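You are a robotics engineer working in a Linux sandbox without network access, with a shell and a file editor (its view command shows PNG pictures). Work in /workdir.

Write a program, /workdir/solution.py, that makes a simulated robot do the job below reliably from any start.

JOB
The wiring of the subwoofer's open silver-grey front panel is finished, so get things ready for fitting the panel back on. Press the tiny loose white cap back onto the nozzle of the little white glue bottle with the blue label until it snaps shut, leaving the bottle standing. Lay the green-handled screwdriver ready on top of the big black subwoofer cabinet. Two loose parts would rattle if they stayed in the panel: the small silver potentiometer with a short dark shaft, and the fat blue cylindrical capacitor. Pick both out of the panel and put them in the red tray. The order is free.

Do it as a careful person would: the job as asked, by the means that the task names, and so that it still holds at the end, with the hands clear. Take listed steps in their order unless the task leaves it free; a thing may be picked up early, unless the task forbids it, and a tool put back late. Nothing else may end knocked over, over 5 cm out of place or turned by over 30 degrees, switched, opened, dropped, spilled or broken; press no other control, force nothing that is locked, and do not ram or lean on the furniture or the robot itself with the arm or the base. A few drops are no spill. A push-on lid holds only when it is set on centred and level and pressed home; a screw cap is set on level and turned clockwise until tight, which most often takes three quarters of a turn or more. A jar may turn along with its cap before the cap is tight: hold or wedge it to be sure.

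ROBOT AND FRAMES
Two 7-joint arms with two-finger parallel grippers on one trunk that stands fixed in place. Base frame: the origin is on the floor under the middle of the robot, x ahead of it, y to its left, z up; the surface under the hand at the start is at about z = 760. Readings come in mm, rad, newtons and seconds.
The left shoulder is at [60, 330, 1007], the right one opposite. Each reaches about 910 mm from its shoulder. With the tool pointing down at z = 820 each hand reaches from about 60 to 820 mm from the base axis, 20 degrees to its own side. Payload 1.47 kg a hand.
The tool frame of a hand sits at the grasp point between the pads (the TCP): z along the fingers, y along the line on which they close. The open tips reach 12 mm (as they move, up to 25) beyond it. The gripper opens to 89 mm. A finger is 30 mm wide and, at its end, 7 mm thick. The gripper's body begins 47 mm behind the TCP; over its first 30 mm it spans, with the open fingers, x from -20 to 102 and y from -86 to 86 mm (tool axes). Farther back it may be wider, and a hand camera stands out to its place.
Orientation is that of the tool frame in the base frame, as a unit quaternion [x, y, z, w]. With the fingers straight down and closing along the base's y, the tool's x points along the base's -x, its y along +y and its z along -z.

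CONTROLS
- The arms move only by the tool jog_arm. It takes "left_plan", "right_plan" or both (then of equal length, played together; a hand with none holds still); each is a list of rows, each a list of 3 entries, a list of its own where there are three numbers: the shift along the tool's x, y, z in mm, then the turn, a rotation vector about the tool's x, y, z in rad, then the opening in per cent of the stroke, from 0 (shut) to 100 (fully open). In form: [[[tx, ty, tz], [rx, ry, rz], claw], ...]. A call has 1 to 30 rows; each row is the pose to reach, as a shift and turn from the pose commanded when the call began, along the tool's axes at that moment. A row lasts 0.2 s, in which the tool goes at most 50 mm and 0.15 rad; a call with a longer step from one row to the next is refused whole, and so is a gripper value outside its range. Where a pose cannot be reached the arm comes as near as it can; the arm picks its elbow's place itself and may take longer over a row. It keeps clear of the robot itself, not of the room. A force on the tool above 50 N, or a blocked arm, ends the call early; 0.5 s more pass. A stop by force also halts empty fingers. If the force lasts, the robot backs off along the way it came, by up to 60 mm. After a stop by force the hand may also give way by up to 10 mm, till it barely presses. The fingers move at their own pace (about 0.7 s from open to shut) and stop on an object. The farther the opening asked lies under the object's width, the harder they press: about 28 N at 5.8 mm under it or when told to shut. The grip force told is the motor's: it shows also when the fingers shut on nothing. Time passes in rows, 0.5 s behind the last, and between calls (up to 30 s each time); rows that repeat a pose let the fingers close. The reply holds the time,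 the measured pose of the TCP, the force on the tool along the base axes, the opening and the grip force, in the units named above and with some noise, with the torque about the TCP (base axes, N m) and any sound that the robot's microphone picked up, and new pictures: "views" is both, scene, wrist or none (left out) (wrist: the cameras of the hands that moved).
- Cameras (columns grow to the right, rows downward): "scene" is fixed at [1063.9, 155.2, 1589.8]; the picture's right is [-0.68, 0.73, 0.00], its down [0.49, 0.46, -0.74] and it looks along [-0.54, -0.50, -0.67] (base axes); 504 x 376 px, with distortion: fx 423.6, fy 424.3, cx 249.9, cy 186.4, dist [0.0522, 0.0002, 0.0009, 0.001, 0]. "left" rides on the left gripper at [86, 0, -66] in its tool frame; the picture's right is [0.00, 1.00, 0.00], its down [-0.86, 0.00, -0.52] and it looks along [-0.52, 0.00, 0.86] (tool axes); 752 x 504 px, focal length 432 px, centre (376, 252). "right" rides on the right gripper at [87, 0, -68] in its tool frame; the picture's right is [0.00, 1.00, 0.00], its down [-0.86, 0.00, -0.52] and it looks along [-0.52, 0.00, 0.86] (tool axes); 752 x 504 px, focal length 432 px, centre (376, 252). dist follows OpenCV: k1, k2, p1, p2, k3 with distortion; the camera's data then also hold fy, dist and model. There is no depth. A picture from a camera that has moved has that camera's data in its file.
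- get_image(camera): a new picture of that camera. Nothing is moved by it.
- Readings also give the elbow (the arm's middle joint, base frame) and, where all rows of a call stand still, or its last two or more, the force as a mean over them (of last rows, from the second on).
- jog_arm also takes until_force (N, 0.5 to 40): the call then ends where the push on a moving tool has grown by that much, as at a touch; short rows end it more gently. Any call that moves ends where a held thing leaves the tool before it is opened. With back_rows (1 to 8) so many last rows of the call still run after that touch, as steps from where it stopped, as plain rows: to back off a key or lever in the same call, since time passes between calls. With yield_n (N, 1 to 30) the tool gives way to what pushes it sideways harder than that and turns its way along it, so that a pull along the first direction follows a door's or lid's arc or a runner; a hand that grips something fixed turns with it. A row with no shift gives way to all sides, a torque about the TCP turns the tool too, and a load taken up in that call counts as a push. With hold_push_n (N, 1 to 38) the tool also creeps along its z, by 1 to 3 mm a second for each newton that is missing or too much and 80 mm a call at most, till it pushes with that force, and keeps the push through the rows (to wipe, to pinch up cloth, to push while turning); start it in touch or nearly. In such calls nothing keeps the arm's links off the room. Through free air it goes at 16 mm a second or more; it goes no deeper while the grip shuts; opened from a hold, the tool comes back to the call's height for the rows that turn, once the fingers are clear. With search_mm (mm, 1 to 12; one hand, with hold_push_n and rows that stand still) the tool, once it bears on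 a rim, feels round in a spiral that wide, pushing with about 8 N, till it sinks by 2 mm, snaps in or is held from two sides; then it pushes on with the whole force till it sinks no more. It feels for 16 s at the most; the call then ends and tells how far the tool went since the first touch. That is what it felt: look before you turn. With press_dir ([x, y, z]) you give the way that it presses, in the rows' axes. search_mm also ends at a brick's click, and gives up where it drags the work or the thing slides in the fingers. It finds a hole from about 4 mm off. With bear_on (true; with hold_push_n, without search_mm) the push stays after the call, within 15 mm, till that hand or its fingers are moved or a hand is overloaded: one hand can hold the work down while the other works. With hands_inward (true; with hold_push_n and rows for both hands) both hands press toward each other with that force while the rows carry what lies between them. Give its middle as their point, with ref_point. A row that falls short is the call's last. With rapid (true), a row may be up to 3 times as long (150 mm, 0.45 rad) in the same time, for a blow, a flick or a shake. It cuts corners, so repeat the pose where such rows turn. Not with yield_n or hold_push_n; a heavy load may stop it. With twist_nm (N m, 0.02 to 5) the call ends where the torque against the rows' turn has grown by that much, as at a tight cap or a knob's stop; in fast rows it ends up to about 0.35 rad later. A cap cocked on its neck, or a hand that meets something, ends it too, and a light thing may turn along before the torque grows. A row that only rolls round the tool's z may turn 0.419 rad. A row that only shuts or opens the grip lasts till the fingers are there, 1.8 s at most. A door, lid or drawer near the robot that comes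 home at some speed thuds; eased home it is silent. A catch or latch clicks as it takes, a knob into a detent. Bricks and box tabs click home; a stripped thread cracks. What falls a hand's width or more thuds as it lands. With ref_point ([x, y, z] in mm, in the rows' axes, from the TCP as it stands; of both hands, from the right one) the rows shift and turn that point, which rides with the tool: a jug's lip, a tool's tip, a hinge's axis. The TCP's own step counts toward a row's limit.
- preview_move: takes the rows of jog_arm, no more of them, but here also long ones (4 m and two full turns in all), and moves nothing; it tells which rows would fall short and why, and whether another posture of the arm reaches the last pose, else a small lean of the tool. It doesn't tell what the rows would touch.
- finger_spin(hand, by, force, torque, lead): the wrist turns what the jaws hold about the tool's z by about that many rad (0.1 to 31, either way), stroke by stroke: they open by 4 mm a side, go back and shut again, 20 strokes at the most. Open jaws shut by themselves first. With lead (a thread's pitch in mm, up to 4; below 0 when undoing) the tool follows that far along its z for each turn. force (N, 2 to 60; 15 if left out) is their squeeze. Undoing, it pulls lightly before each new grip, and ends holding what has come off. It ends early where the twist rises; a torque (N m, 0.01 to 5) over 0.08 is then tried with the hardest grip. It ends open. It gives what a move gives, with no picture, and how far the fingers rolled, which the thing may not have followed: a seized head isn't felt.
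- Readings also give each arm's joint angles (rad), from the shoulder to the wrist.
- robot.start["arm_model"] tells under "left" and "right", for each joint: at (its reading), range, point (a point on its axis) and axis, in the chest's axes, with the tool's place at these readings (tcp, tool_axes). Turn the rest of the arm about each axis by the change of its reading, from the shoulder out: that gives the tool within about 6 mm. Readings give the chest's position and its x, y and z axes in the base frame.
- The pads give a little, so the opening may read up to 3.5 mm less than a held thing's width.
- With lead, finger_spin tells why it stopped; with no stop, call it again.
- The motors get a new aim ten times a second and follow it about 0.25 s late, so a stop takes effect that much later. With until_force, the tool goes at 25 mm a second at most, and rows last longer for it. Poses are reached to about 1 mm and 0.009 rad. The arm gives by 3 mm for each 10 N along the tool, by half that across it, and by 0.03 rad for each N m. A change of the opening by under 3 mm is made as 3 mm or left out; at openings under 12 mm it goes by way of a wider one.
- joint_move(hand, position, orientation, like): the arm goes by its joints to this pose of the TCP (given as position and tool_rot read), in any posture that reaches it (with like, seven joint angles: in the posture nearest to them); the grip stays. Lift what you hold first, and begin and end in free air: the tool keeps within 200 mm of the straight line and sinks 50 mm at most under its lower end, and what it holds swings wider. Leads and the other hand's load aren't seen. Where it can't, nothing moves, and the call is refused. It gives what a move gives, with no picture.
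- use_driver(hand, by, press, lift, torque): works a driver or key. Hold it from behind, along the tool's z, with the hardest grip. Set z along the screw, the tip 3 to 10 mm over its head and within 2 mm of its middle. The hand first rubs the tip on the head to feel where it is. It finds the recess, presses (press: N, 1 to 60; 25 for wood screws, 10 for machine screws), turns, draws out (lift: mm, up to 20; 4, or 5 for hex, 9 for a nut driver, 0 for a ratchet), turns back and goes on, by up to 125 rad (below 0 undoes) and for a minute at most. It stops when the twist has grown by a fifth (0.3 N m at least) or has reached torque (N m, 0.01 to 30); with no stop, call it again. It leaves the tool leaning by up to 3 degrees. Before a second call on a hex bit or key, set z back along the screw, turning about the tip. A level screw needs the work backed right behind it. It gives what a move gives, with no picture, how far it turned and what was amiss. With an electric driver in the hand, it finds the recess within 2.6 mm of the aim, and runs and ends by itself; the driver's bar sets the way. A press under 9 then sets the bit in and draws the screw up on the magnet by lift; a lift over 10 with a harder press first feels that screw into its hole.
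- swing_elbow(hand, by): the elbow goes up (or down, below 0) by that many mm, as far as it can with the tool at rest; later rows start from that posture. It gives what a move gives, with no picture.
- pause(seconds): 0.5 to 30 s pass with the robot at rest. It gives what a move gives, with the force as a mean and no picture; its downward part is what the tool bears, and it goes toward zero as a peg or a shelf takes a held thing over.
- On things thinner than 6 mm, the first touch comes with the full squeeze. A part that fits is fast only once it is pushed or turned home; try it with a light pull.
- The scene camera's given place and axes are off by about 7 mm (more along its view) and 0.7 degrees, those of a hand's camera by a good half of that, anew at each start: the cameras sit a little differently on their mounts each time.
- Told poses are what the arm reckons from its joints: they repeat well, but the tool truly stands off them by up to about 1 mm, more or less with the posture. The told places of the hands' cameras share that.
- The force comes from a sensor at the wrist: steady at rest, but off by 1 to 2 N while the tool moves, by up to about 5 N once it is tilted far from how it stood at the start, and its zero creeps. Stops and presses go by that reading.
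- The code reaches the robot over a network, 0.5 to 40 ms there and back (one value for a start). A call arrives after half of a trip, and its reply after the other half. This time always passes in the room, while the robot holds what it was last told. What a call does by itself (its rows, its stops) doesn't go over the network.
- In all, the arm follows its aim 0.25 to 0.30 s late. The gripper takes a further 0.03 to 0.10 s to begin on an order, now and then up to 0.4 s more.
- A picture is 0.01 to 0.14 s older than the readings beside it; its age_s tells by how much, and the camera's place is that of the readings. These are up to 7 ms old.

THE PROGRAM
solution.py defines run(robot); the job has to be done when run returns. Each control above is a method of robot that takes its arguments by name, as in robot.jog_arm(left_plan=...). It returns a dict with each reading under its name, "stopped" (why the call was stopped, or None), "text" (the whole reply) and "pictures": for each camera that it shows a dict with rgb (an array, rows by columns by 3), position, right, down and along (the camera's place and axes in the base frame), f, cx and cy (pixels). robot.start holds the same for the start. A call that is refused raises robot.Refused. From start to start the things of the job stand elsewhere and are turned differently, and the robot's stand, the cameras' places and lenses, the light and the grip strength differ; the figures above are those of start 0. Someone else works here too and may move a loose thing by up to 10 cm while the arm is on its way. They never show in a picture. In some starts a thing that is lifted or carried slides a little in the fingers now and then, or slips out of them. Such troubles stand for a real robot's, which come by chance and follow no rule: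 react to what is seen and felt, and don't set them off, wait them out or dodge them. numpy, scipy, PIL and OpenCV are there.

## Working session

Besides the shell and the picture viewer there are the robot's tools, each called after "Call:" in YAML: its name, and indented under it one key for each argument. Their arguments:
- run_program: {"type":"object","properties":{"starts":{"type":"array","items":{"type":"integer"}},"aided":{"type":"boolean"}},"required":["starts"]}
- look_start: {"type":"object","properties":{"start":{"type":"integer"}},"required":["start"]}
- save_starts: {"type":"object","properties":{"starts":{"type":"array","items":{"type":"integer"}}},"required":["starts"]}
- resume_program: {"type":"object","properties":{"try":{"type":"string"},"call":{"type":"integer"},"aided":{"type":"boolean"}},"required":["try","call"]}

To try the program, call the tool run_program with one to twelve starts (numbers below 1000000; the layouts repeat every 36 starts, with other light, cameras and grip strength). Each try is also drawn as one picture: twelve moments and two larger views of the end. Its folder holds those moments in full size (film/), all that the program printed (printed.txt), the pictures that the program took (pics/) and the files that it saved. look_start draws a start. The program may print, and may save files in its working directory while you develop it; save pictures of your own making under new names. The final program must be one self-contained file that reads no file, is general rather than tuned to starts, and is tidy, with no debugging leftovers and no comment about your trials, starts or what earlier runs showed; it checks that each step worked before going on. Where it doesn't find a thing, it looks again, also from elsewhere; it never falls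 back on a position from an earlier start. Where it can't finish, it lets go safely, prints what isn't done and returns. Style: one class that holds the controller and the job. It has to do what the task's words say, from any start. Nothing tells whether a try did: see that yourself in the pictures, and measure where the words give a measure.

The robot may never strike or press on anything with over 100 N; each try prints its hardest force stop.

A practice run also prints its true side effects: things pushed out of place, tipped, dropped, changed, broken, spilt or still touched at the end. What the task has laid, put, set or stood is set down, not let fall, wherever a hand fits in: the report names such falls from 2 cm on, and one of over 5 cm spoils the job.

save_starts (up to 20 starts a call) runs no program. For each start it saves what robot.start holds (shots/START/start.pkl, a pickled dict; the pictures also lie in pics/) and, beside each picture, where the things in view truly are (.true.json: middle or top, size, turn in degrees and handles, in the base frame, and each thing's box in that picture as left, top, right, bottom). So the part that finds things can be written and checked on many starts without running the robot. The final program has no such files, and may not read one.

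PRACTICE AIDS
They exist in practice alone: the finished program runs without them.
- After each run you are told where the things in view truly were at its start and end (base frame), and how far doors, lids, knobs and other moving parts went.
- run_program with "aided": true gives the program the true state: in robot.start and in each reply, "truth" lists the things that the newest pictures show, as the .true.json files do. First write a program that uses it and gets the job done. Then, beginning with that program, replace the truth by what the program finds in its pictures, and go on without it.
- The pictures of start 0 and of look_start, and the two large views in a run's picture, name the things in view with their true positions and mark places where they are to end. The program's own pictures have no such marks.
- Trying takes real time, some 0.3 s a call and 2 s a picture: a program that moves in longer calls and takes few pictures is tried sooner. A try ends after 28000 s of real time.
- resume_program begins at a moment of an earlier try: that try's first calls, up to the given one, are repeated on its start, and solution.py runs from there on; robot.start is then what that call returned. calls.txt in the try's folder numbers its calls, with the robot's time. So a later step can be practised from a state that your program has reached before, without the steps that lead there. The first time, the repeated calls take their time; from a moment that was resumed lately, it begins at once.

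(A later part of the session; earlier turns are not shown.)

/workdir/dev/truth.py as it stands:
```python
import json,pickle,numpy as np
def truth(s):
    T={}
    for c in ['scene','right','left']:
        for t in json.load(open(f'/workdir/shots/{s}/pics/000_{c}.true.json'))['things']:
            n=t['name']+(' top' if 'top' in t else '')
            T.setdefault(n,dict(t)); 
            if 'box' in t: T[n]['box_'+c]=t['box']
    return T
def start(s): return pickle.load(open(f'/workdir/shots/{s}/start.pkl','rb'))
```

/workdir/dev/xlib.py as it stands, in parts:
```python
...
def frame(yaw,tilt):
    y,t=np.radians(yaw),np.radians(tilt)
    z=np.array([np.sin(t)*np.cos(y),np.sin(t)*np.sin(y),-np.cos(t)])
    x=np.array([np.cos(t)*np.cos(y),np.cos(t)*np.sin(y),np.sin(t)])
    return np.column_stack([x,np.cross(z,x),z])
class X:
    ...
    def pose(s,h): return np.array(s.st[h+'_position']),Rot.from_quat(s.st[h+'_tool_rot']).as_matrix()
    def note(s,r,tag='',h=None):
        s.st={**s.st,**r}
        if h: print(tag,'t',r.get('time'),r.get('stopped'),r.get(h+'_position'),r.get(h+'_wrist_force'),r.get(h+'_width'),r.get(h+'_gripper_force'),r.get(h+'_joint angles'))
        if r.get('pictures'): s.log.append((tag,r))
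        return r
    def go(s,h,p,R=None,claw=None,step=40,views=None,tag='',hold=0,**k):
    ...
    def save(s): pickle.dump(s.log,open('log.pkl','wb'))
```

View /workdir/runs/003_start0/film.png

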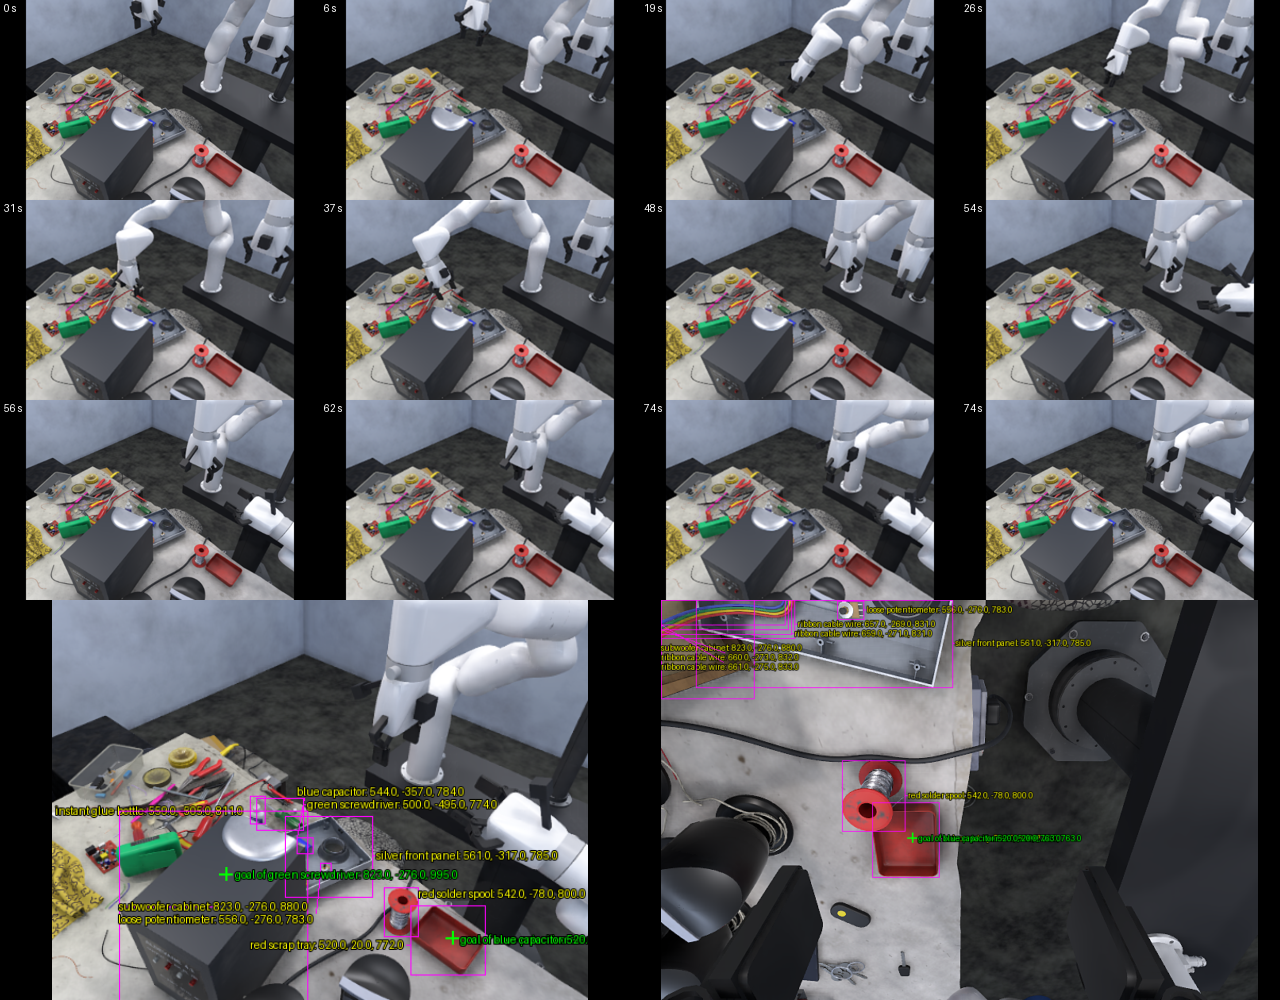

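```bash
cd /workdir/dev; cat > sheet.py <<'E'
import sys,cv2,numpy as np,glob,os
def sheet(files,out,cols=2,scale=1.0):
    ims=[]
    for f in files:
        im=cv2.imread(f) if isinstance(f,str) else f
        if isinstance(f,str):
            im=cv2.resize(im,(int(752*scale),int(504*scale)),interpolation=cv2.INTER_AREA if scale<=1 else cv2.INTER_CUBIC); cv2.putText(im,os.path.basename(f)[:-4],(5,18),0,.55,(0,255,255),1)
        ims.append(im)
    while len(ims)%cols: ims.append(ims[0]*0)
    cv2.imwrite(out,np.vstack([np.hstack(ims[i:i+cols]) for i in range(0,len(ims),cols)]))
if __name__=='__main__':
    run=glob.glob('/workdir/runs/%03d_*'%int(sys.argv[1]))[0]; cols=int(sys.argv[2]); sc=float(sys.argv[3])
    fs=[f for n in sys.argv[4:] for f in sorted(glob.glob(run+'/pics/%03d_*.png'%int(n)))] or sorted(glob.glob(run+'/pics/*.png'))
    sheet(fs,'/workdir/dev/v.png',cols,sc)
E
python3 sheet.py 3 2 1 4 6 8 9 12 13; cp v.png v1.png; python3 sheet.py 3 2 1 16 17 19 20 23 35
```

```text
(no output)
```

View /workdir/dev/v1.png

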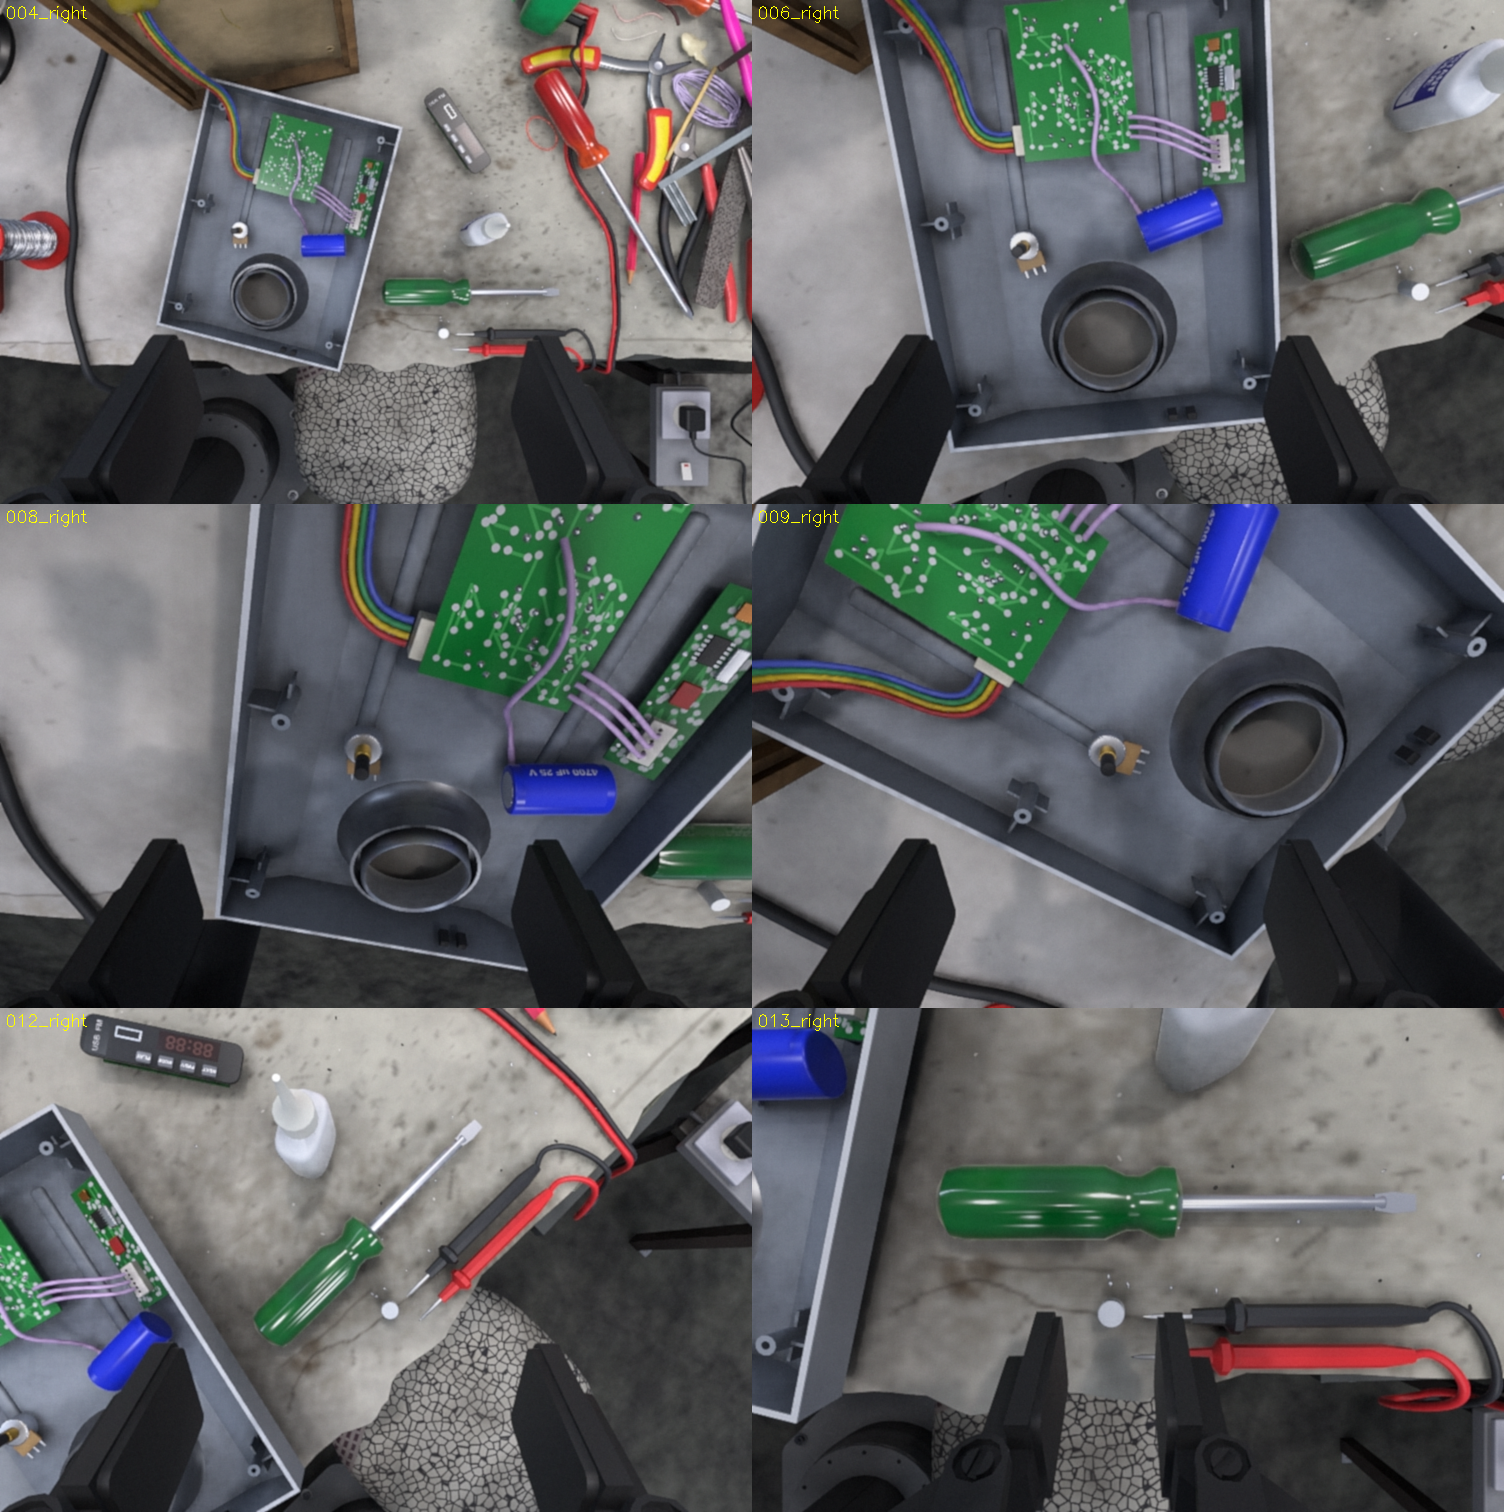

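View /workdir/dev/v.png

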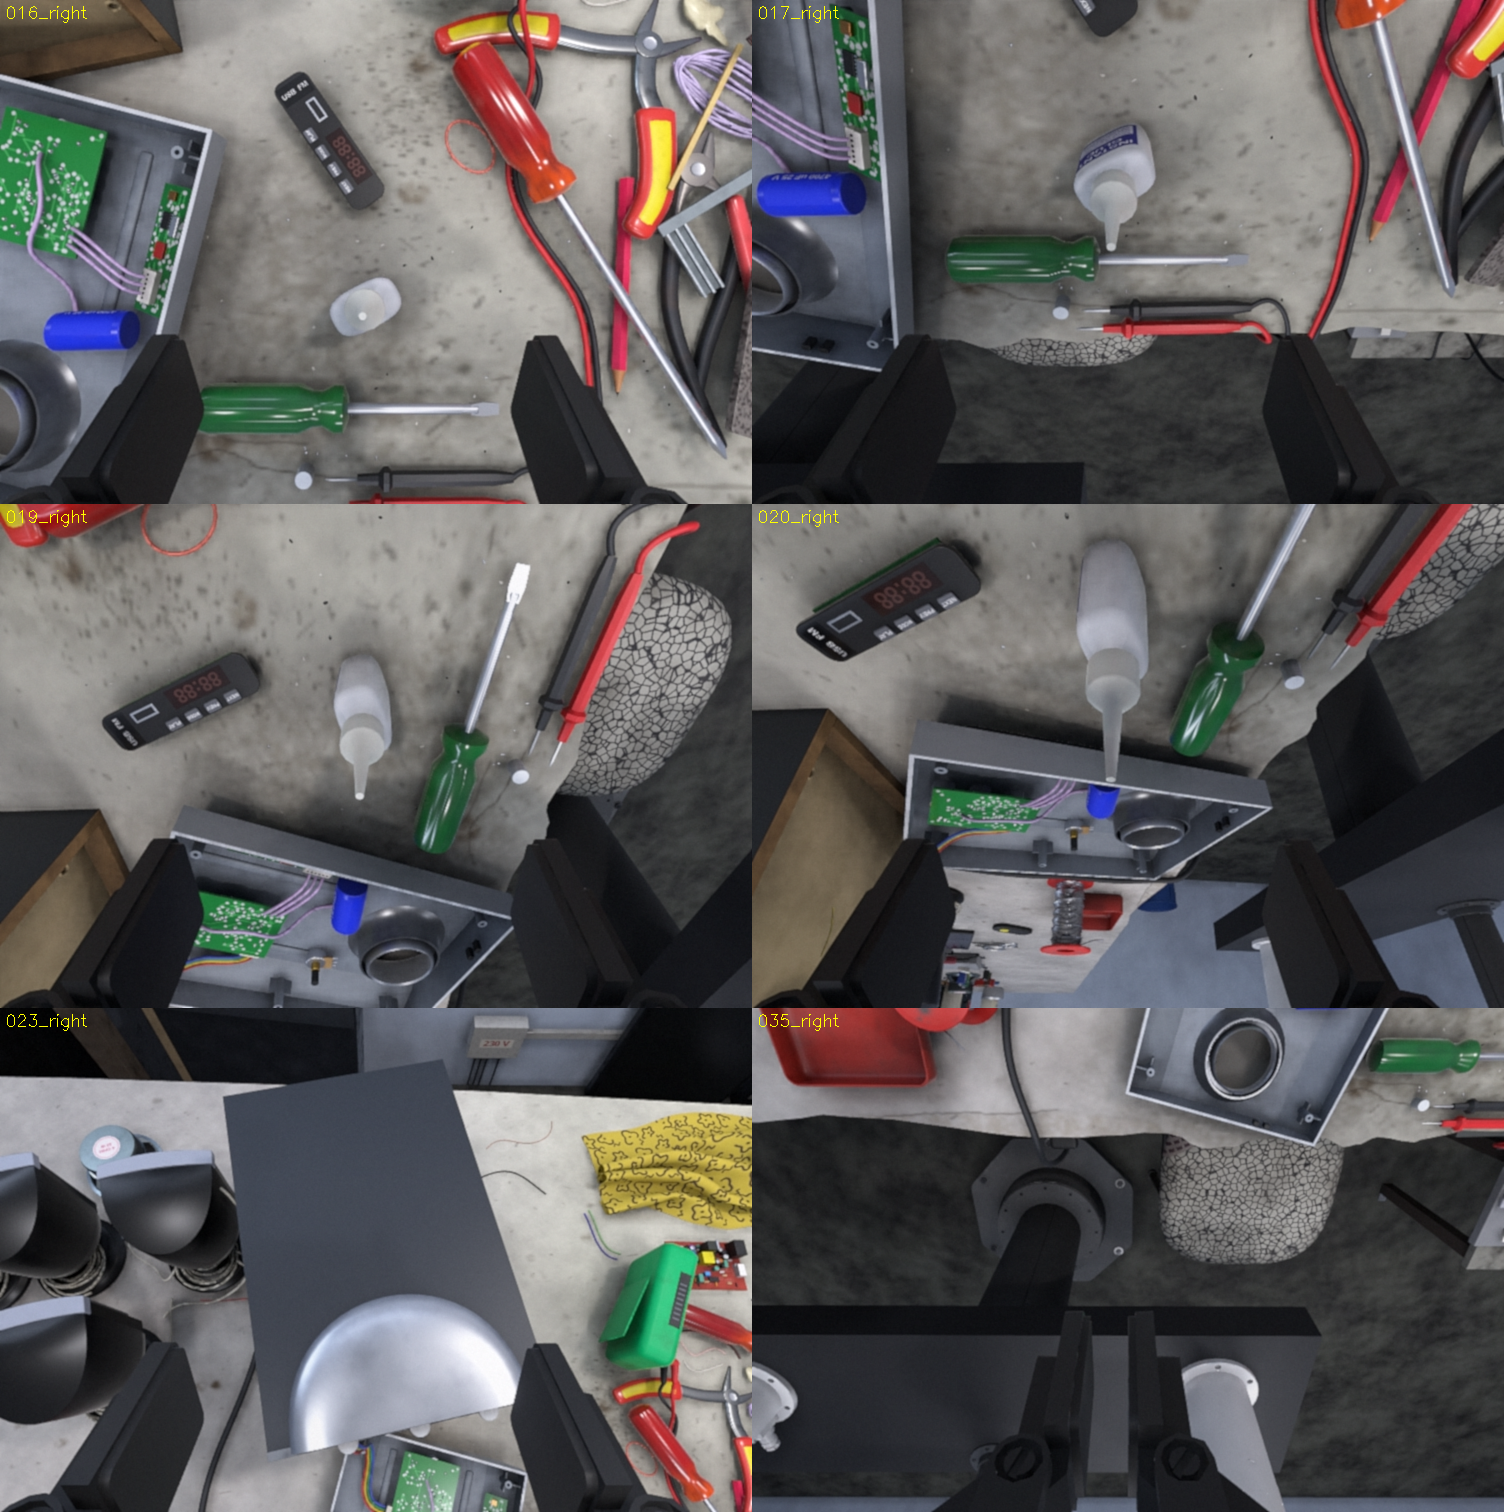

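```bash
cd /workdir/dev; python3 sheet.py 3 2 1 32 36 39 41 46 51 37
```

```text
(no output)
```

View /workdir/dev/v.png

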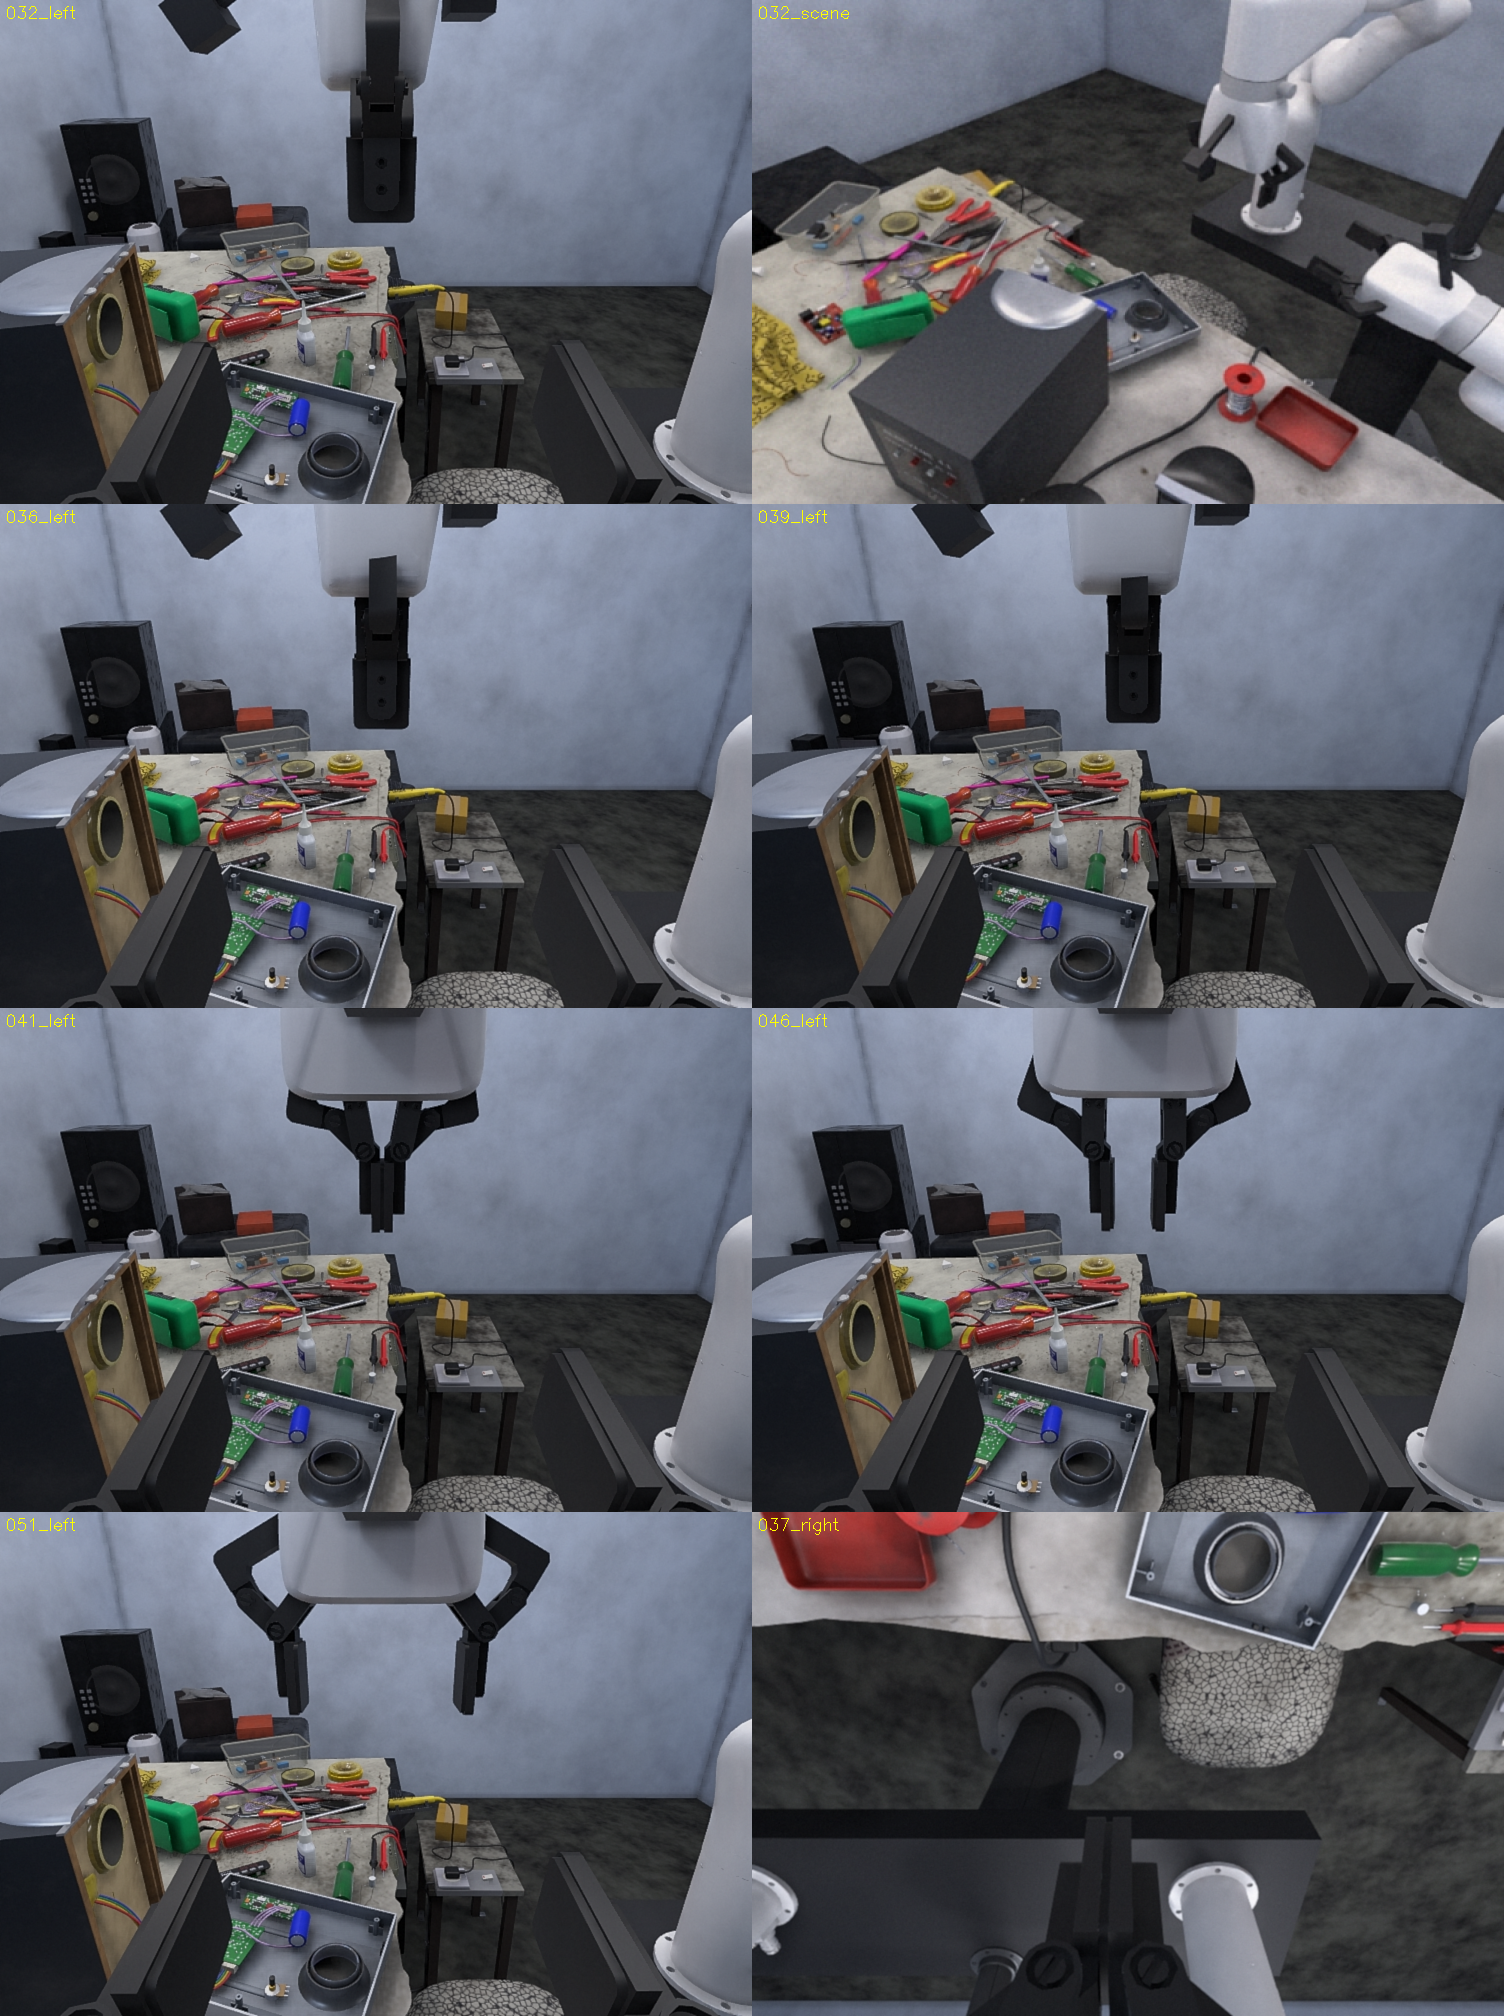

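```bash
cd /workdir/dev; cat > kin.py <<'E'
def fk(m,q):
    """batched: q (n,7) -> tcp (n,3), R (n,3,3), points (n,7,3), axes (n,7,3) chest frame"""
    q=np.atleast_2d(q); n=len(q)
    R=np.tile(np.eye(3),(n,1,1)); t=np.zeros((n,3)); P=[];A=[]
    for j in range(7):
        a=np.array(m['axis'][j]); a=a/np.linalg.norm(a); p=np.array(m['point'][j])
        P.append(R@p+t); A.append(R@a)
        r=Rot.from_rotvec(np.outer(q[:,j]-m['at'][j],a)).as_matrix()
        R=R@r; t=P[-1]-R@p
    return R@np.array(m['tcp'])+t,R@np.array(m['tool_axes']).T,np.stack(P,1),np.stack(A,1)
def ik(m,p,Rt,q0=None,it=40):
    p=np.atleast_2d(p); Rt=Rt.reshape(-1,3,3); n=len(p)
    lo,hi=np.array(m['range']).T; sg=m['axis'][0][2]
    if q0 is None:
        d=p-m['point'][0]; az=np.arctan2(d[:,1],d[:,0])
        yaw=np.arctan2(Rt[:,0,1],-Rt[:,1,1])
        q=np.tile([0,.2,0,1.7,0,1.,0],(n,1)); q[:,0]=sg*az; q[:,6]=sg*((az-yaw+np.pi)%(2*np.pi)-np.pi)
    else: q=np.array(np.broadcast_to(q0,(n,7)))
    for i in range(it):
        t,R,P,A=fk(m,q)
        e=np.hstack([(p-t)/300,Rot.from_matrix(Rt@R.transpose(0,2,1)).as_rotvec()])
        J=np.concatenate([np.cross(A,t[:,None]-P)/300,A],2).transpose(0,2,1)
        pull=np.zeros_like(q)
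        if i<it-10: pull[:,2]=-.3*q[:,2]; pull[:,4]=-.1*q[:,4]
        dq=pull+(J.transpose(0,2,1)@np.linalg.solve(J@J.transpose(0,2,1)+2e-3*np.eye(6),e[...,None]-J@pull[...,None]))[...,0]
        dq/=np.maximum(1,np.abs(dq).max(1,keepdims=True)/.3)
        q=np.clip(q+dq,lo+.1,hi-.1); q[:,3]=np.maximum(q[:,3],.62)
    return q,np.linalg.norm(e,axis=1)*300
E
cat > t.py <<'E'
exec(open('xlib.py').read()); exec(open('kin.py').read())
from truth import *
log=pickle.load(open('../runs/003_start0/log.pkl','rb'))
M=start(0)['arm_model']
for tag,r in log[:14]:
    if 'right_position' in r:
      for h in('right','left'):
        t,R,P,A=fk(M[h],r[h+'_joint angles']); Rm=Rot.from_quat(r[h+'_tool_rot']).as_matrix()
        pc=r['pictures'].get(h)
        if pc: print(tag,h,(t[0]+[0,0,1007]-r[h+'_position']).round(1),Rot.from_matrix(R[0].T@Rm).as_rotvec().round(4),np.linalg.norm(P[0,4]-P[0,0]).round(),'cam',(Rm.T@(pc['position']-r[h+'_position'])).round(2),(Rm.T@pc['along']).round(4),(Rm.T@pc['right']).round(4))
for q4 in (.3,.4,.5,.6,.7,.8): 
    t,R,P,A=fk(M['right'],[0,0,0,q4,0,0,0]); print(q4,np.linalg.norm(P[0,4]-P[0,0]))
for s in [0,1,4,5,7,11,13,15,17,28]:
    T=truth(s); M=start(s)['arm_model']; h='right' if T['blue capacitor']['centre'][1]<0 else 'left'
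    sd=T['green screwdriver']; a=np.radians(sd['yaw']); u=np.array([np.cos(a),np.sin(a),0]); v=np.array([-u[1],u[0],0])
    pts=dict(nozzle=np.array(T['instant glue bottle']['centre'])+[0,0,65],cap=sd['centre']-25*u-40*v+[0,0,13],handle=sd['centre']-40*u+[0,0,15],pot=T['loose potentiometer']['centre']+np.array([0,0,15]),capac=T['blue capacitor']['centre']+np.array([0,0,15]),cab=T['subwoofer cabinet']['centre']+np.array([0,0,145]))
    o={}
    for k,p in pts.items():
        p=p-[0,0,1007]; d=p-M[h]['point'][0]; az=np.degrees(np.arctan2(d[1],d[0]))
        ts=np.arange(0,91,5); q,e=ik(M[h],np.tile(p,(len(ts),1)),np.array([frame(az,t) for t in ts]))
        ok=ts[e<.5]; o[k]=(int(np.hypot(*d[:2])),int(az),(int(ok.min()),int(ok.max())) if len(ok) else None)
    print(s,h,o)
E
python3 t.py
```

```text
over right [ 0.3 -0.3  0.2] [ 0.0002 -0.0004  0.0003] 360.0 cam [ 86.2   -1.02 -67.67] [-0.5165 -0.0013  0.8564] [-8.0e-04  1.0e+00  1.1e-03]
over2 right [ 0.1 -0.1  0.2] [-0.      0.0001 -0.0019] 499.0 cam [ 8.557e+01  6.000e-02 -6.803e+01] [-0.5181 -0.0023  0.8554] [-0.0025  1.      0.0012]
panel right [ 0.   0.1 -0. ] [-0.0019  0.0003 -0.0006] 304.0 cam [ 85.55  -0.71 -68.07] [-0.5167 -0.0026  0.8562] [-7.0e-04  1.0e+00  2.7e-03]
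pot right [0.  0.1 0.2] [ 0.0003 -0.0013  0.001 ] 440.0 cam [ 85.97  -0.85 -67.37] [-0.5156 -0.0011  0.8568] [4.0e-04 1.0e+00 1.5e-03]
pot2 right [-0.1  0.3  0. ] [-0.0004  0.001  -0.0013] 426.0 cam [ 85.57   0.33 -67.89] [-0.518  -0.0015  0.8554] [-1.0000e-03  1.0001e+00  1.1000e-03]
cap right [ 0.3 -0.3  0.1] [-0.0013  0.0004 -0.0004] 264.0 cam [ 85.63  -0.28 -68.17] [-0.5179 -0.0022  0.8555] [-8.0e-04  1.0e+00  2.1e-03]
cap2 right [ 0.1  0.4 -0.2] [-0.0001 -0.0019  0.001 ] 228.0 cam [ 85.99  -1.21 -67.92] [-5.147e-01 -5.000e-04  8.574e-01] [-1.e-03  1.e+00 -2.e-04]
bottle right [-0.2  0.3 -0.7] [-0.0005  0.002   0.0003] 325.0 cam [ 85.88  -1.08 -67.66] [-0.5171  0.      0.8559] [-3.e-04  1.e+00 -2.e-04]
bottle2 right [-0.1 -0.1  0.1] [0.0004 0.002  0.0001] 461.0 cam [ 85.94  -0.96 -67.42] [-0.518  -0.0016  0.8554] [1.0e-04 1.0e+00 1.9e-03]
bottle3 right [-0.5 -0.1 -0.3] [-0.0001  0.     -0.0024] 479.0 cam [ 85.37   0.6  -67.38] [-0.5179 -0.003   0.8555] [-0.002   1.      0.0023]
bottle4 right [-0.4 -0.8 -0.4] [-0.0013  0.0009 -0.0016] 531.0 cam [ 85.83   0.38 -66.9 ] [-0.5189 -0.0026  0.8549] [1.0000e-04 1.0001e+00 3.2000e-03]
cab right [-0.2  0.3 -0.6] [-0.001   0.0013 -0.0004] 485.0 cam [ 86.26  -0.9  -68.18] [-5.164e-01 -5.000e-04  8.564e-01] [-9.e-04  1.e+00  0.e+00]
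l left [-0.4  0.1  0.2] [ 0.001  -0.0001  0.0011] 364.0 cam [ 86.09   1.02 -66.03] [-5.189e-01  6.000e-04  8.548e-01] [-6.e-04  1.e+00 -9.e-04]
f50 right [ 0.1  0.  -0.4] [-0.0009 -0.0003  0.0011] 483.0 cam [ 86.   -0.9 -67.5] [-0.5155 -0.0014  0.8569] [1.0e-04 1.0e+00 1.7e-03]
0.3 648.0585672648413
0.4 648.8606915820241
0.5 648.0520803458282
0.6 645.6347962527092
0.7 641.6150068313256
0.8 636.0029725106498
0 right {'nozzle': (528, -19, (0, 80)), 'cap': (423, -19, (0, 60)), 'handle': (457, -15, (0, 65)), 'pot': (498, 6, (0, 70)), 'capac': (484, -3, (0, 70)), 'cab': (764, 4, (25, 90))}
1 left {'nozzle': (779, -19, (20, 90)), 'cap': (701, -25, (0, 90)), 'handle': (701, -21, (0, 90)), 'pot': (572, -9, (0, 80)), 'capac': (633, -14, (0, 90)), 'cab': (757, 6, (20, 90))}
4 right {'nozzle': (626, -16, (0, 90)), 'cap': (519, -15, (0, 70)), 'handle': (554, -13, (0, 75)), 'pot': (598, 5, (0, 85)), 'capac': (584, -2, (0, 80)), 'cab': (864, 3, (50, 90))}
5 right {'nozzle': (394, -21, (0, 65)), 'cap': (286, -29, (0, 10)), 'handle': (315, -23, (0, 15)), 'pot': (350, 8, (0, 55)), 'capac': (335, -4, (0, 20)), 'cab': (615, 5, (0, 90))}
7 left {'nozzle': (727, -18, (5, 90)), 'cap': (654, -24, (0, 90)), 'handle': (656, -20, (0, 90)), 'pot': (531, -6, (0, 75)), 'capac': (590, -12, (0, 85)), 'cab': (728, 10, (15, 90))}
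11 right {'nozzle': (582, -22, (0, 85)), 'cap': (488, -22, (0, 70)), 'handle': (520, -19, (0, 75)), 'pot': (546, 0, (0, 75)), 'capac': (539, -8, (0, 75)), 'cab': (813, 0, (35, 90))}
13 left {'nozzle': (816, -20, (30, 90)), 'cap': (748, -26, (10, 90)), 'handle': (747, -23, (10, 90)), 'pot': (613, -12, (0, 85)), 'capac': (677, -16, (0, 90)), 'cab': (790, 4, (30, 90))}
15 left {'nozzle': (818, -19, (30, 90)), 'cap': (748, -26, (10, 90)), 'handle': (747, -23, (10, 90)), 'pot': (613, -12, (0, 85)), 'capac': (677, -16, (0, 90)), 'cab': (790, 4, (30, 90))}
17 left {'nozzle': (830, -20, (30, 90)), 'cap': (796, -27, (20, 90)), 'handle': (795, -24, (20, 90)), 'pot': (655, -14, (0, 90)), 'capac': (721, -18, (5, 90)), 'cab': (823, 1, (35, 90))}
28 left {'nozzle': (825, -22, (30, 90)), 'cap': (796, -27, (20, 90)), 'handle': (794, -24, (20, 90)), 'pot': (655, -14, (0, 90)), 'capac': (721, -18, (5, 90)), 'cab': (823, 1, (35, 90))}
```

```bash
cd /workdir/dev; cat > t.py <<'E'
exec(open('xlib.py').read())
from truth import *
from scipy.optimize import least_squares
A=[];B=[]
for s in range(36):
    r=start(s)
    for h in('left','right'):
        Rm=Rot.from_quat(r[h+'_tool_rot']).as_matrix(); pc=r['pictures'][h]
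        A.append(Rm.T@(pc['position']-r[h+'_position'])); B.append(Rm.T@pc['along'])
        if abs(r[h+'_tool_rot'][1])<.99 or 'dist' in pc: print(s,h,r[h+'_tool_rot'],pc.keys())
print(np.mean(A,0),np.std(A,0),np.mean(B,0),np.std(B,0),np.degrees(np.arcsin(-np.mean(B,0)[0])))
log=pickle.load(open('../runs/003_start0/log.pkl','rb'))
V=[start(0)['pictures']['right']]+[r['pictures']['right'] for t,r in log[:11]]
sift=cv2.SIFT_create(2000,contrastThreshold=.02,enable_precise_upscale=True); F=[sift.detectAndCompute(cv2.cvtColor(v['rgb'],cv2.COLOR_RGB2GRAY),None) for v in V]
def ax(v): return Rot.from_matrix(np.column_stack([v['right'],v['down'],v['along']])).as_matrix()
I=[];J=[];U=[];W=[]
for i in range(len(V)):
    for j in range(i):
        for a,b in cv2.BFMatcher().knnMatch(F[i][1],F[j][1],k=2):
            if a.distance<.7*b.distance: I.append(i);J.append(j);U.append(F[i][0][a.queryIdx].pt);W.append(F[j][0][a.trainIdx].pt)
I,J,U,W=map(np.array,(I,J,U,W)); R0=np.array([ax(v) for v in V]); P0=np.array([v['position'] for v in V])
def tri(x,k):
    R=R0@Rot.from_rotvec(x[3:6]/1000).as_matrix(); P=P0+R0@x[:3]; f=431.8+x[6]
    if len(x)>10: 
        P=P+x[10:].reshape(-1,6)[:,:3]; R=Rot.from_rotvec(x[10:].reshape(-1,6)[:,3:]/1000).as_matrix()@R
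    def ray(i,u):
        n=(u-[375.5+x[7],251.5+x[8]])/f; n=n*(1+x[9]/1000*(n**2).sum(1))[:,None]
        d=np.einsum('nij,nj->ni',R[i],np.c_[n,np.ones(len(u))]); return d/np.linalg.norm(d,axis=1)[:,None]
    a,b=ray(I[k],U[k]),ray(J[k],W[k]); d=P[J[k]]-P[I[k]]; n=np.cross(a,b); nn=(n*n).sum(1)+1e-12
    s=(np.cross(d,b)*n).sum(1)/nn; t=(np.cross(d,a)*n).sum(1)/nn
    return (d*n).sum(1)/np.sqrt(nn)/np.hypot(s,t)*f,P[I[k]]+a*s[:,None]
e,X=tri(np.zeros(10),slice(None)); k=(abs(e)<25)&(X[:,2]>720)&(X[:,2]<830); print(len(e),k.sum())
for name,sig in [('mount',[5]*3+[8]*3+[1e-3]*4),('+f',[5]*3+[8]*3+[5]+[1e-3]*3),('all',[5]*3+[8]*3+[5,5,5,50]),('pose',[5]*3+[8]*3+[1e-3]*4+([.5]*3+[1]*3)*len(V)),('pose+all',[5]*3+[8]*3+[5,5,5,50]+([.5]*3+[1]*3)*len(V))]:
    sig=np.array(sig,float)
    def res(x):
        e=tri(x,k)[0]; return np.r_[np.sign(e)*.4*np.sqrt(np.log1p((e/.4)**2)),.3*x/sig]
    x=least_squares(res,np.zeros(len(sig))).x; e,X=tri(x,k); g=abs(e)<.6
    z=X[g,2]; print(name,x[:10].round(2),np.median(abs(e)),g.sum(),np.median(z[abs(z-760)<4]),np.histogram(z,np.arange(756,765,.5))[0])
    if len(x)>10: print(x[10:].reshape(-1,6).round(2))
E
python3 t.py
```

```text
[ 8.64950567e+01  5.97142060e-02 -6.78921551e+01] [0.69015833 0.72892535 0.50170953] [-5.17111953e-01  1.84327720e-04  8.55926646e-01] [0.00095774 0.00095435 0.00057823] 31.13872565397617
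4292 1627
mount [ 4.67 -1.2  -6.72 -2.77  5.54 -3.77 -0.    0.   -0.   -0.  ] 0.2883188358798812 1249 759.8249339343697 [ 5  2  9  5  9 30 63 74 59 30 22  5  7  7  7  7  6]
+f [ 4.7  -1.17 -6.41 -2.79  5.37 -3.75 -0.97  0.   -0.   -0.  ] 0.28936522811552595 1269 759.8549158542107 [ 8  5  6  7  9 32 60 84 65 40 16 12  8  7  5  6  4]
all [ 4.65 -1.36 -6.18 -1.37  9.9  -3.36 -1.13  2.14 -0.92 -0.61] 0.24164209771612033 1283 759.9876758451197 [ 6  2  9 11 16 43 34 70 78 49 17 13  7 13  4  3  4]
pose [ 4.34 -1.15 -6.37 -2.17  5.9  -4.12 -0.    0.    0.   -0.  ] 0.09675647852218164 1411 759.5192142415247 [  1   3   7   8   9  27 144 134  39  11  10   4   6   3   2   0   3]
[[-0.27 -0.16 -0.13 -0.64 -0.02  0.26]
 [-0.42 -0.44  0.05  0.05  0.58  0.21]
 [ 0.19  0.16  0.2  -1.47  0.59 -0.05]
 [ 0.08  0.05  0.12 -0.43  0.02  0.17]
 [ 0.18 -0.21  0.6   0.06 -0.02 -0.56]
 [ 0.04  0.17  0.21  0.34 -0.48  0.14]
 [ 0.19 -0.03 -0.08  0.23 -0.   -0.08]
 [ 0.1   0.09 -0.39 -0.33  0.5  -0.15]
 [ 0.01  0.03  0.03  0.51 -0.34  0.1 ]
 [ 0.14 -0.03 -0.02  0.01 -0.23 -0.09]
 [-0.08  0.13 -0.27  0.08  0.03  0.37]
 [-0.17  0.22 -0.32  0.18  0.33 -0.25]]
pose+all [ 4.42 -0.95 -6.5  -2.3   5.99 -3.99 -0.04  0.13  0.32 -1.75] 0.09791977722934407 1410 759.5992965105645 [  1   3   5   8   7  22 126 142  52  16  12   4   5   2   2   1   5]
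[[-0.19 -0.16 -0.15 -0.54 -0.06  0.18]
 [-0.51 -0.43  0.03 -0.03  0.64  0.18]
 [ 0.17  0.19  0.18 -1.45  0.77 -0.09]
 [ 0.1   0.08  0.11 -0.6   0.07  0.25]
 [ 0.24 -0.09  0.53 -0.11 -0.05 -0.27]
 [ 0.05  0.09  0.21  0.26 -0.47  0.24]
 [ 0.16 -0.07 -0.03  0.37 -0.19 -0.15]
 [ 0.11  0.15 -0.38 -0.42  0.34 -0.18]
 [ 0.07 -0.03  0.03  0.85 -0.04 -0.01]
 [ 0.12 -0.04  0.    0.26 -0.25 -0.22]
 [-0.12  0.14 -0.26 -0.06 -0.03  0.39]
 [-0.19  0.18 -0.28  0.16  0.22 -0.21]]
```

```bash
cd /workdir/dev; cat >> xlib.py <<'E'
def extra(r):
    return {k:v for k,v in r.items() if not k.startswith(('left_','right_','chest','right joints','left joints')) and k not in('text','time','truth','pictures','stopped')}
def tr(r,*names):
    for t in r.get('truth',[]):
        if any(n in t['name'] for n in names) and 'size' in t: print('     T',t['name'],t.get('centre'),t.get('yaw'),t.get('tilt'),t.get('foot_top_z'))
E
sed -i "s/r.get(h+'_gripper_force'),r.get(h+'_joint angles'))/r.get(h+'_gripper_force'),extra(r))/" xlib.py
cat > e2.py <<'E'
def run(robot):
    x=X(robot); h='right'
    try:
        R=frame(-90,0)
        x.go(h,[450,-450,1150],R,tag='turn')
        x.go(h,[600,-180,830],R,tag='over',claw=20)
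        r=x.go(h,[600,-180,792],R,tag='low',hold=2)
        r=x.go(h,[600,-180,780],R,tag='touch',step=1,until_force=3); print(r['text'])
        r=x.note(robot.pause(seconds=1),'pause',h); print(r['right_mean force'])
        x.go(h,[600,-180,900],R,tag='up')
        x.go(h,[460,-400,900],R,tag='up')
        x.go(h,[460,-461,900],R,tag='up')
        x.go(h,[460,-461,815],R,tag='hover',views='wrist',hold=2,claw=19)
        x.go(h,[460,-461,787.5],R,tag='down',step=3,until_force=4,views='wrist',hold=2)
        r=x.go(h,[460,-461,787.5],R,tag='close',claw=0,views='wrist',hold=3); tr(r,'glue','probe')
        r=x.go(h,[460,-461,910],R,tag='lift',views='wrist',hold=2); tr(r,'glue')
        r=x.go(h,[559,-496,910],R,tag='above',views='wrist',hold=2); tr(r,'glue')
        r=x.go(h,[559,-496,892],R,tag='near',views='wrist',hold=2); tr(r,'glue')
        r=x.go(h,[559,-496,870],R,tag='touch',step=1,until_force=2,views='wrist',hold=2); tr(r,'glue')
        for i in range(16):
            r=x.note(robot.jog_arm(right_plan=[[[0,0,1],[0,0,0],0]]*3,views='wrist' if i%3==2 else 'none'),'press',h)
            if i%3==2: tr(r,'glue')
            if r['right_wrist_force'][2]>36: break
        r=x.note(robot.jog_arm(right_plan=[[[0,0,-.3*r['right_wrist_force'][2]],[0,0,0],0]]*3,views='wrist'),'ease',h); tr(r,'glue')
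        r=x.go(h,x.pose(h)[0],R,tag='open',claw=30,views='wrist',hold=3); tr(r,'glue')
        r=x.go(h,[559,-496,910],R,tag='above',views='wrist',hold=2); tr(r,'glue')
        r=x.go(h,[559,-505,905],frame(-80,-25),tag='bottle4',views='wrist',hold=4,claw=100); tr(r,'glue')
        # screwdriver
        x.go(h,[500,-452,930],R,tag='sd',claw=50)
        x.go(h,[500,-452,825],R,tag='sd',views='wrist',hold=2)
        x.go(h,[500,-452,788],R,tag='down',step=4,until_force=5)
        r=x.go(h,[500,-452,788],R,tag='close',claw=0,hold=3,views='wrist'); tr(r,'screwd')
        r=x.go(h,[500,-452,1080],R,tag='lift',views='wrist',hold=2); tr(r,'screwd')
        R2=frame(-90,0)
        x.go(h,[500,-452,800],R,tag='lower')
        x.go(h,[500,-452,780],R,tag='lower',step=2,until_force=3)
        r=x.go(h,x.pose(h)[0],R,tag='open',claw=50,views='wrist',hold=3); tr(r,'screwd')
        R=frame(-90,40)
        x.go(h,[500,-440,850],frame(-90,0),tag='up')
        x.go(h,[500,-446,850],R,tag='up',views='wrist',hold=2)
        x.go(h,[500,-446,791],R,tag='down',step=4,until_force=5)
        r=x.go(h,x.pose(h)[0],R,tag='close',claw=0,hold=3,views='wrist'); tr(r,'screwd')
        r=x.go(h,[500,-446,1100],R,tag='lift',views='wrist',hold=2); tr(r,'screwd')
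        R=frame(12,40)
        r=x.go(h,[806,-280,1100],R,tag='carry',views='wrist',hold=2); tr(r,'screwd')
        x.go(h,[806,-280,1045],R,tag='lower')
        r=x.go(h,[806,-280,1015],R,tag='lower',step=2,until_force=3,views='wrist'); tr(r,'screwd')
        r=x.go(h,x.pose(h)[0],R,tag='open',claw=45,views='wrist',hold=3); tr(r,'screwd')
        r=x.go(h,[790,-280,1120],R,tag='up',views='wrist',hold=2); tr(r,'screwd')
        x.go(h,[556,-276,1120],frame(0,0),tag='back',claw=30)
        R=frame(0,0)
        x.go(h,[556,-276,835],R,tag='pot',views='wrist',hold=2)
        x.go(h,[558,-276,798],R,tag='down',step=3,until_force=4)
        r=x.go(h,x.pose(h)[0],R,tag='close',claw=0,hold=3,views='wrist'); tr(r,'potent')
        r=x.go(h,[556,-276,920],R,tag='lift',views='wrist',hold=2); tr(r,'potent')
        r=x.go(h,[520,45,920],R,tag='carry',views='wrist',hold=2); tr(r,'potent')
        x.go(h,[520,45,810],R,tag='lower')
        x.go(h,[520,45,780],R,tag='lower',step=2,until_force=3)
        r=x.go(h,x.pose(h)[0],R,tag='open',claw=30,views='wrist',hold=3); tr(r,'potent')
        x.go(h,[520,45,920],R,tag='up')
        R=frame(-90,0)
        x.go(h,[544,-359,920],R,tag='capac',claw=36)
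        x.go(h,[544,-359,840],R,tag='capac',views='wrist',hold=2)
        x.go(h,[544,-359,803],R,tag='down',step=3,until_force=4,views='wrist')
        r=x.go(h,x.pose(h)[0],R,tag='close',claw=0,hold=3,views='wrist'); tr(r,'capaci')
        r=x.go(h,[544,-359,920],R,tag='lift',views='wrist',hold=2); tr(r,'capaci')
        R=frame(0,0)
        x.go(h,[520,15,920],R,tag='carry')
        x.go(h,[520,15,815],R,tag='lower')
        x.go(h,[520,15,780],R,tag='lower',step=2,until_force=3)
        r=x.go(h,x.pose(h)[0],R,tag='open',claw=33,views='wrist',hold=3); tr(r,'capaci')
        r=x.go(h,[520,20,920],frame(0,25),tag='up',views='wrist',hold=2); tr(r,'capaci','potent')
    finally: x.save()
E
cat xlib.py e2.py > ../solution.py
```

```text
(no output)
```

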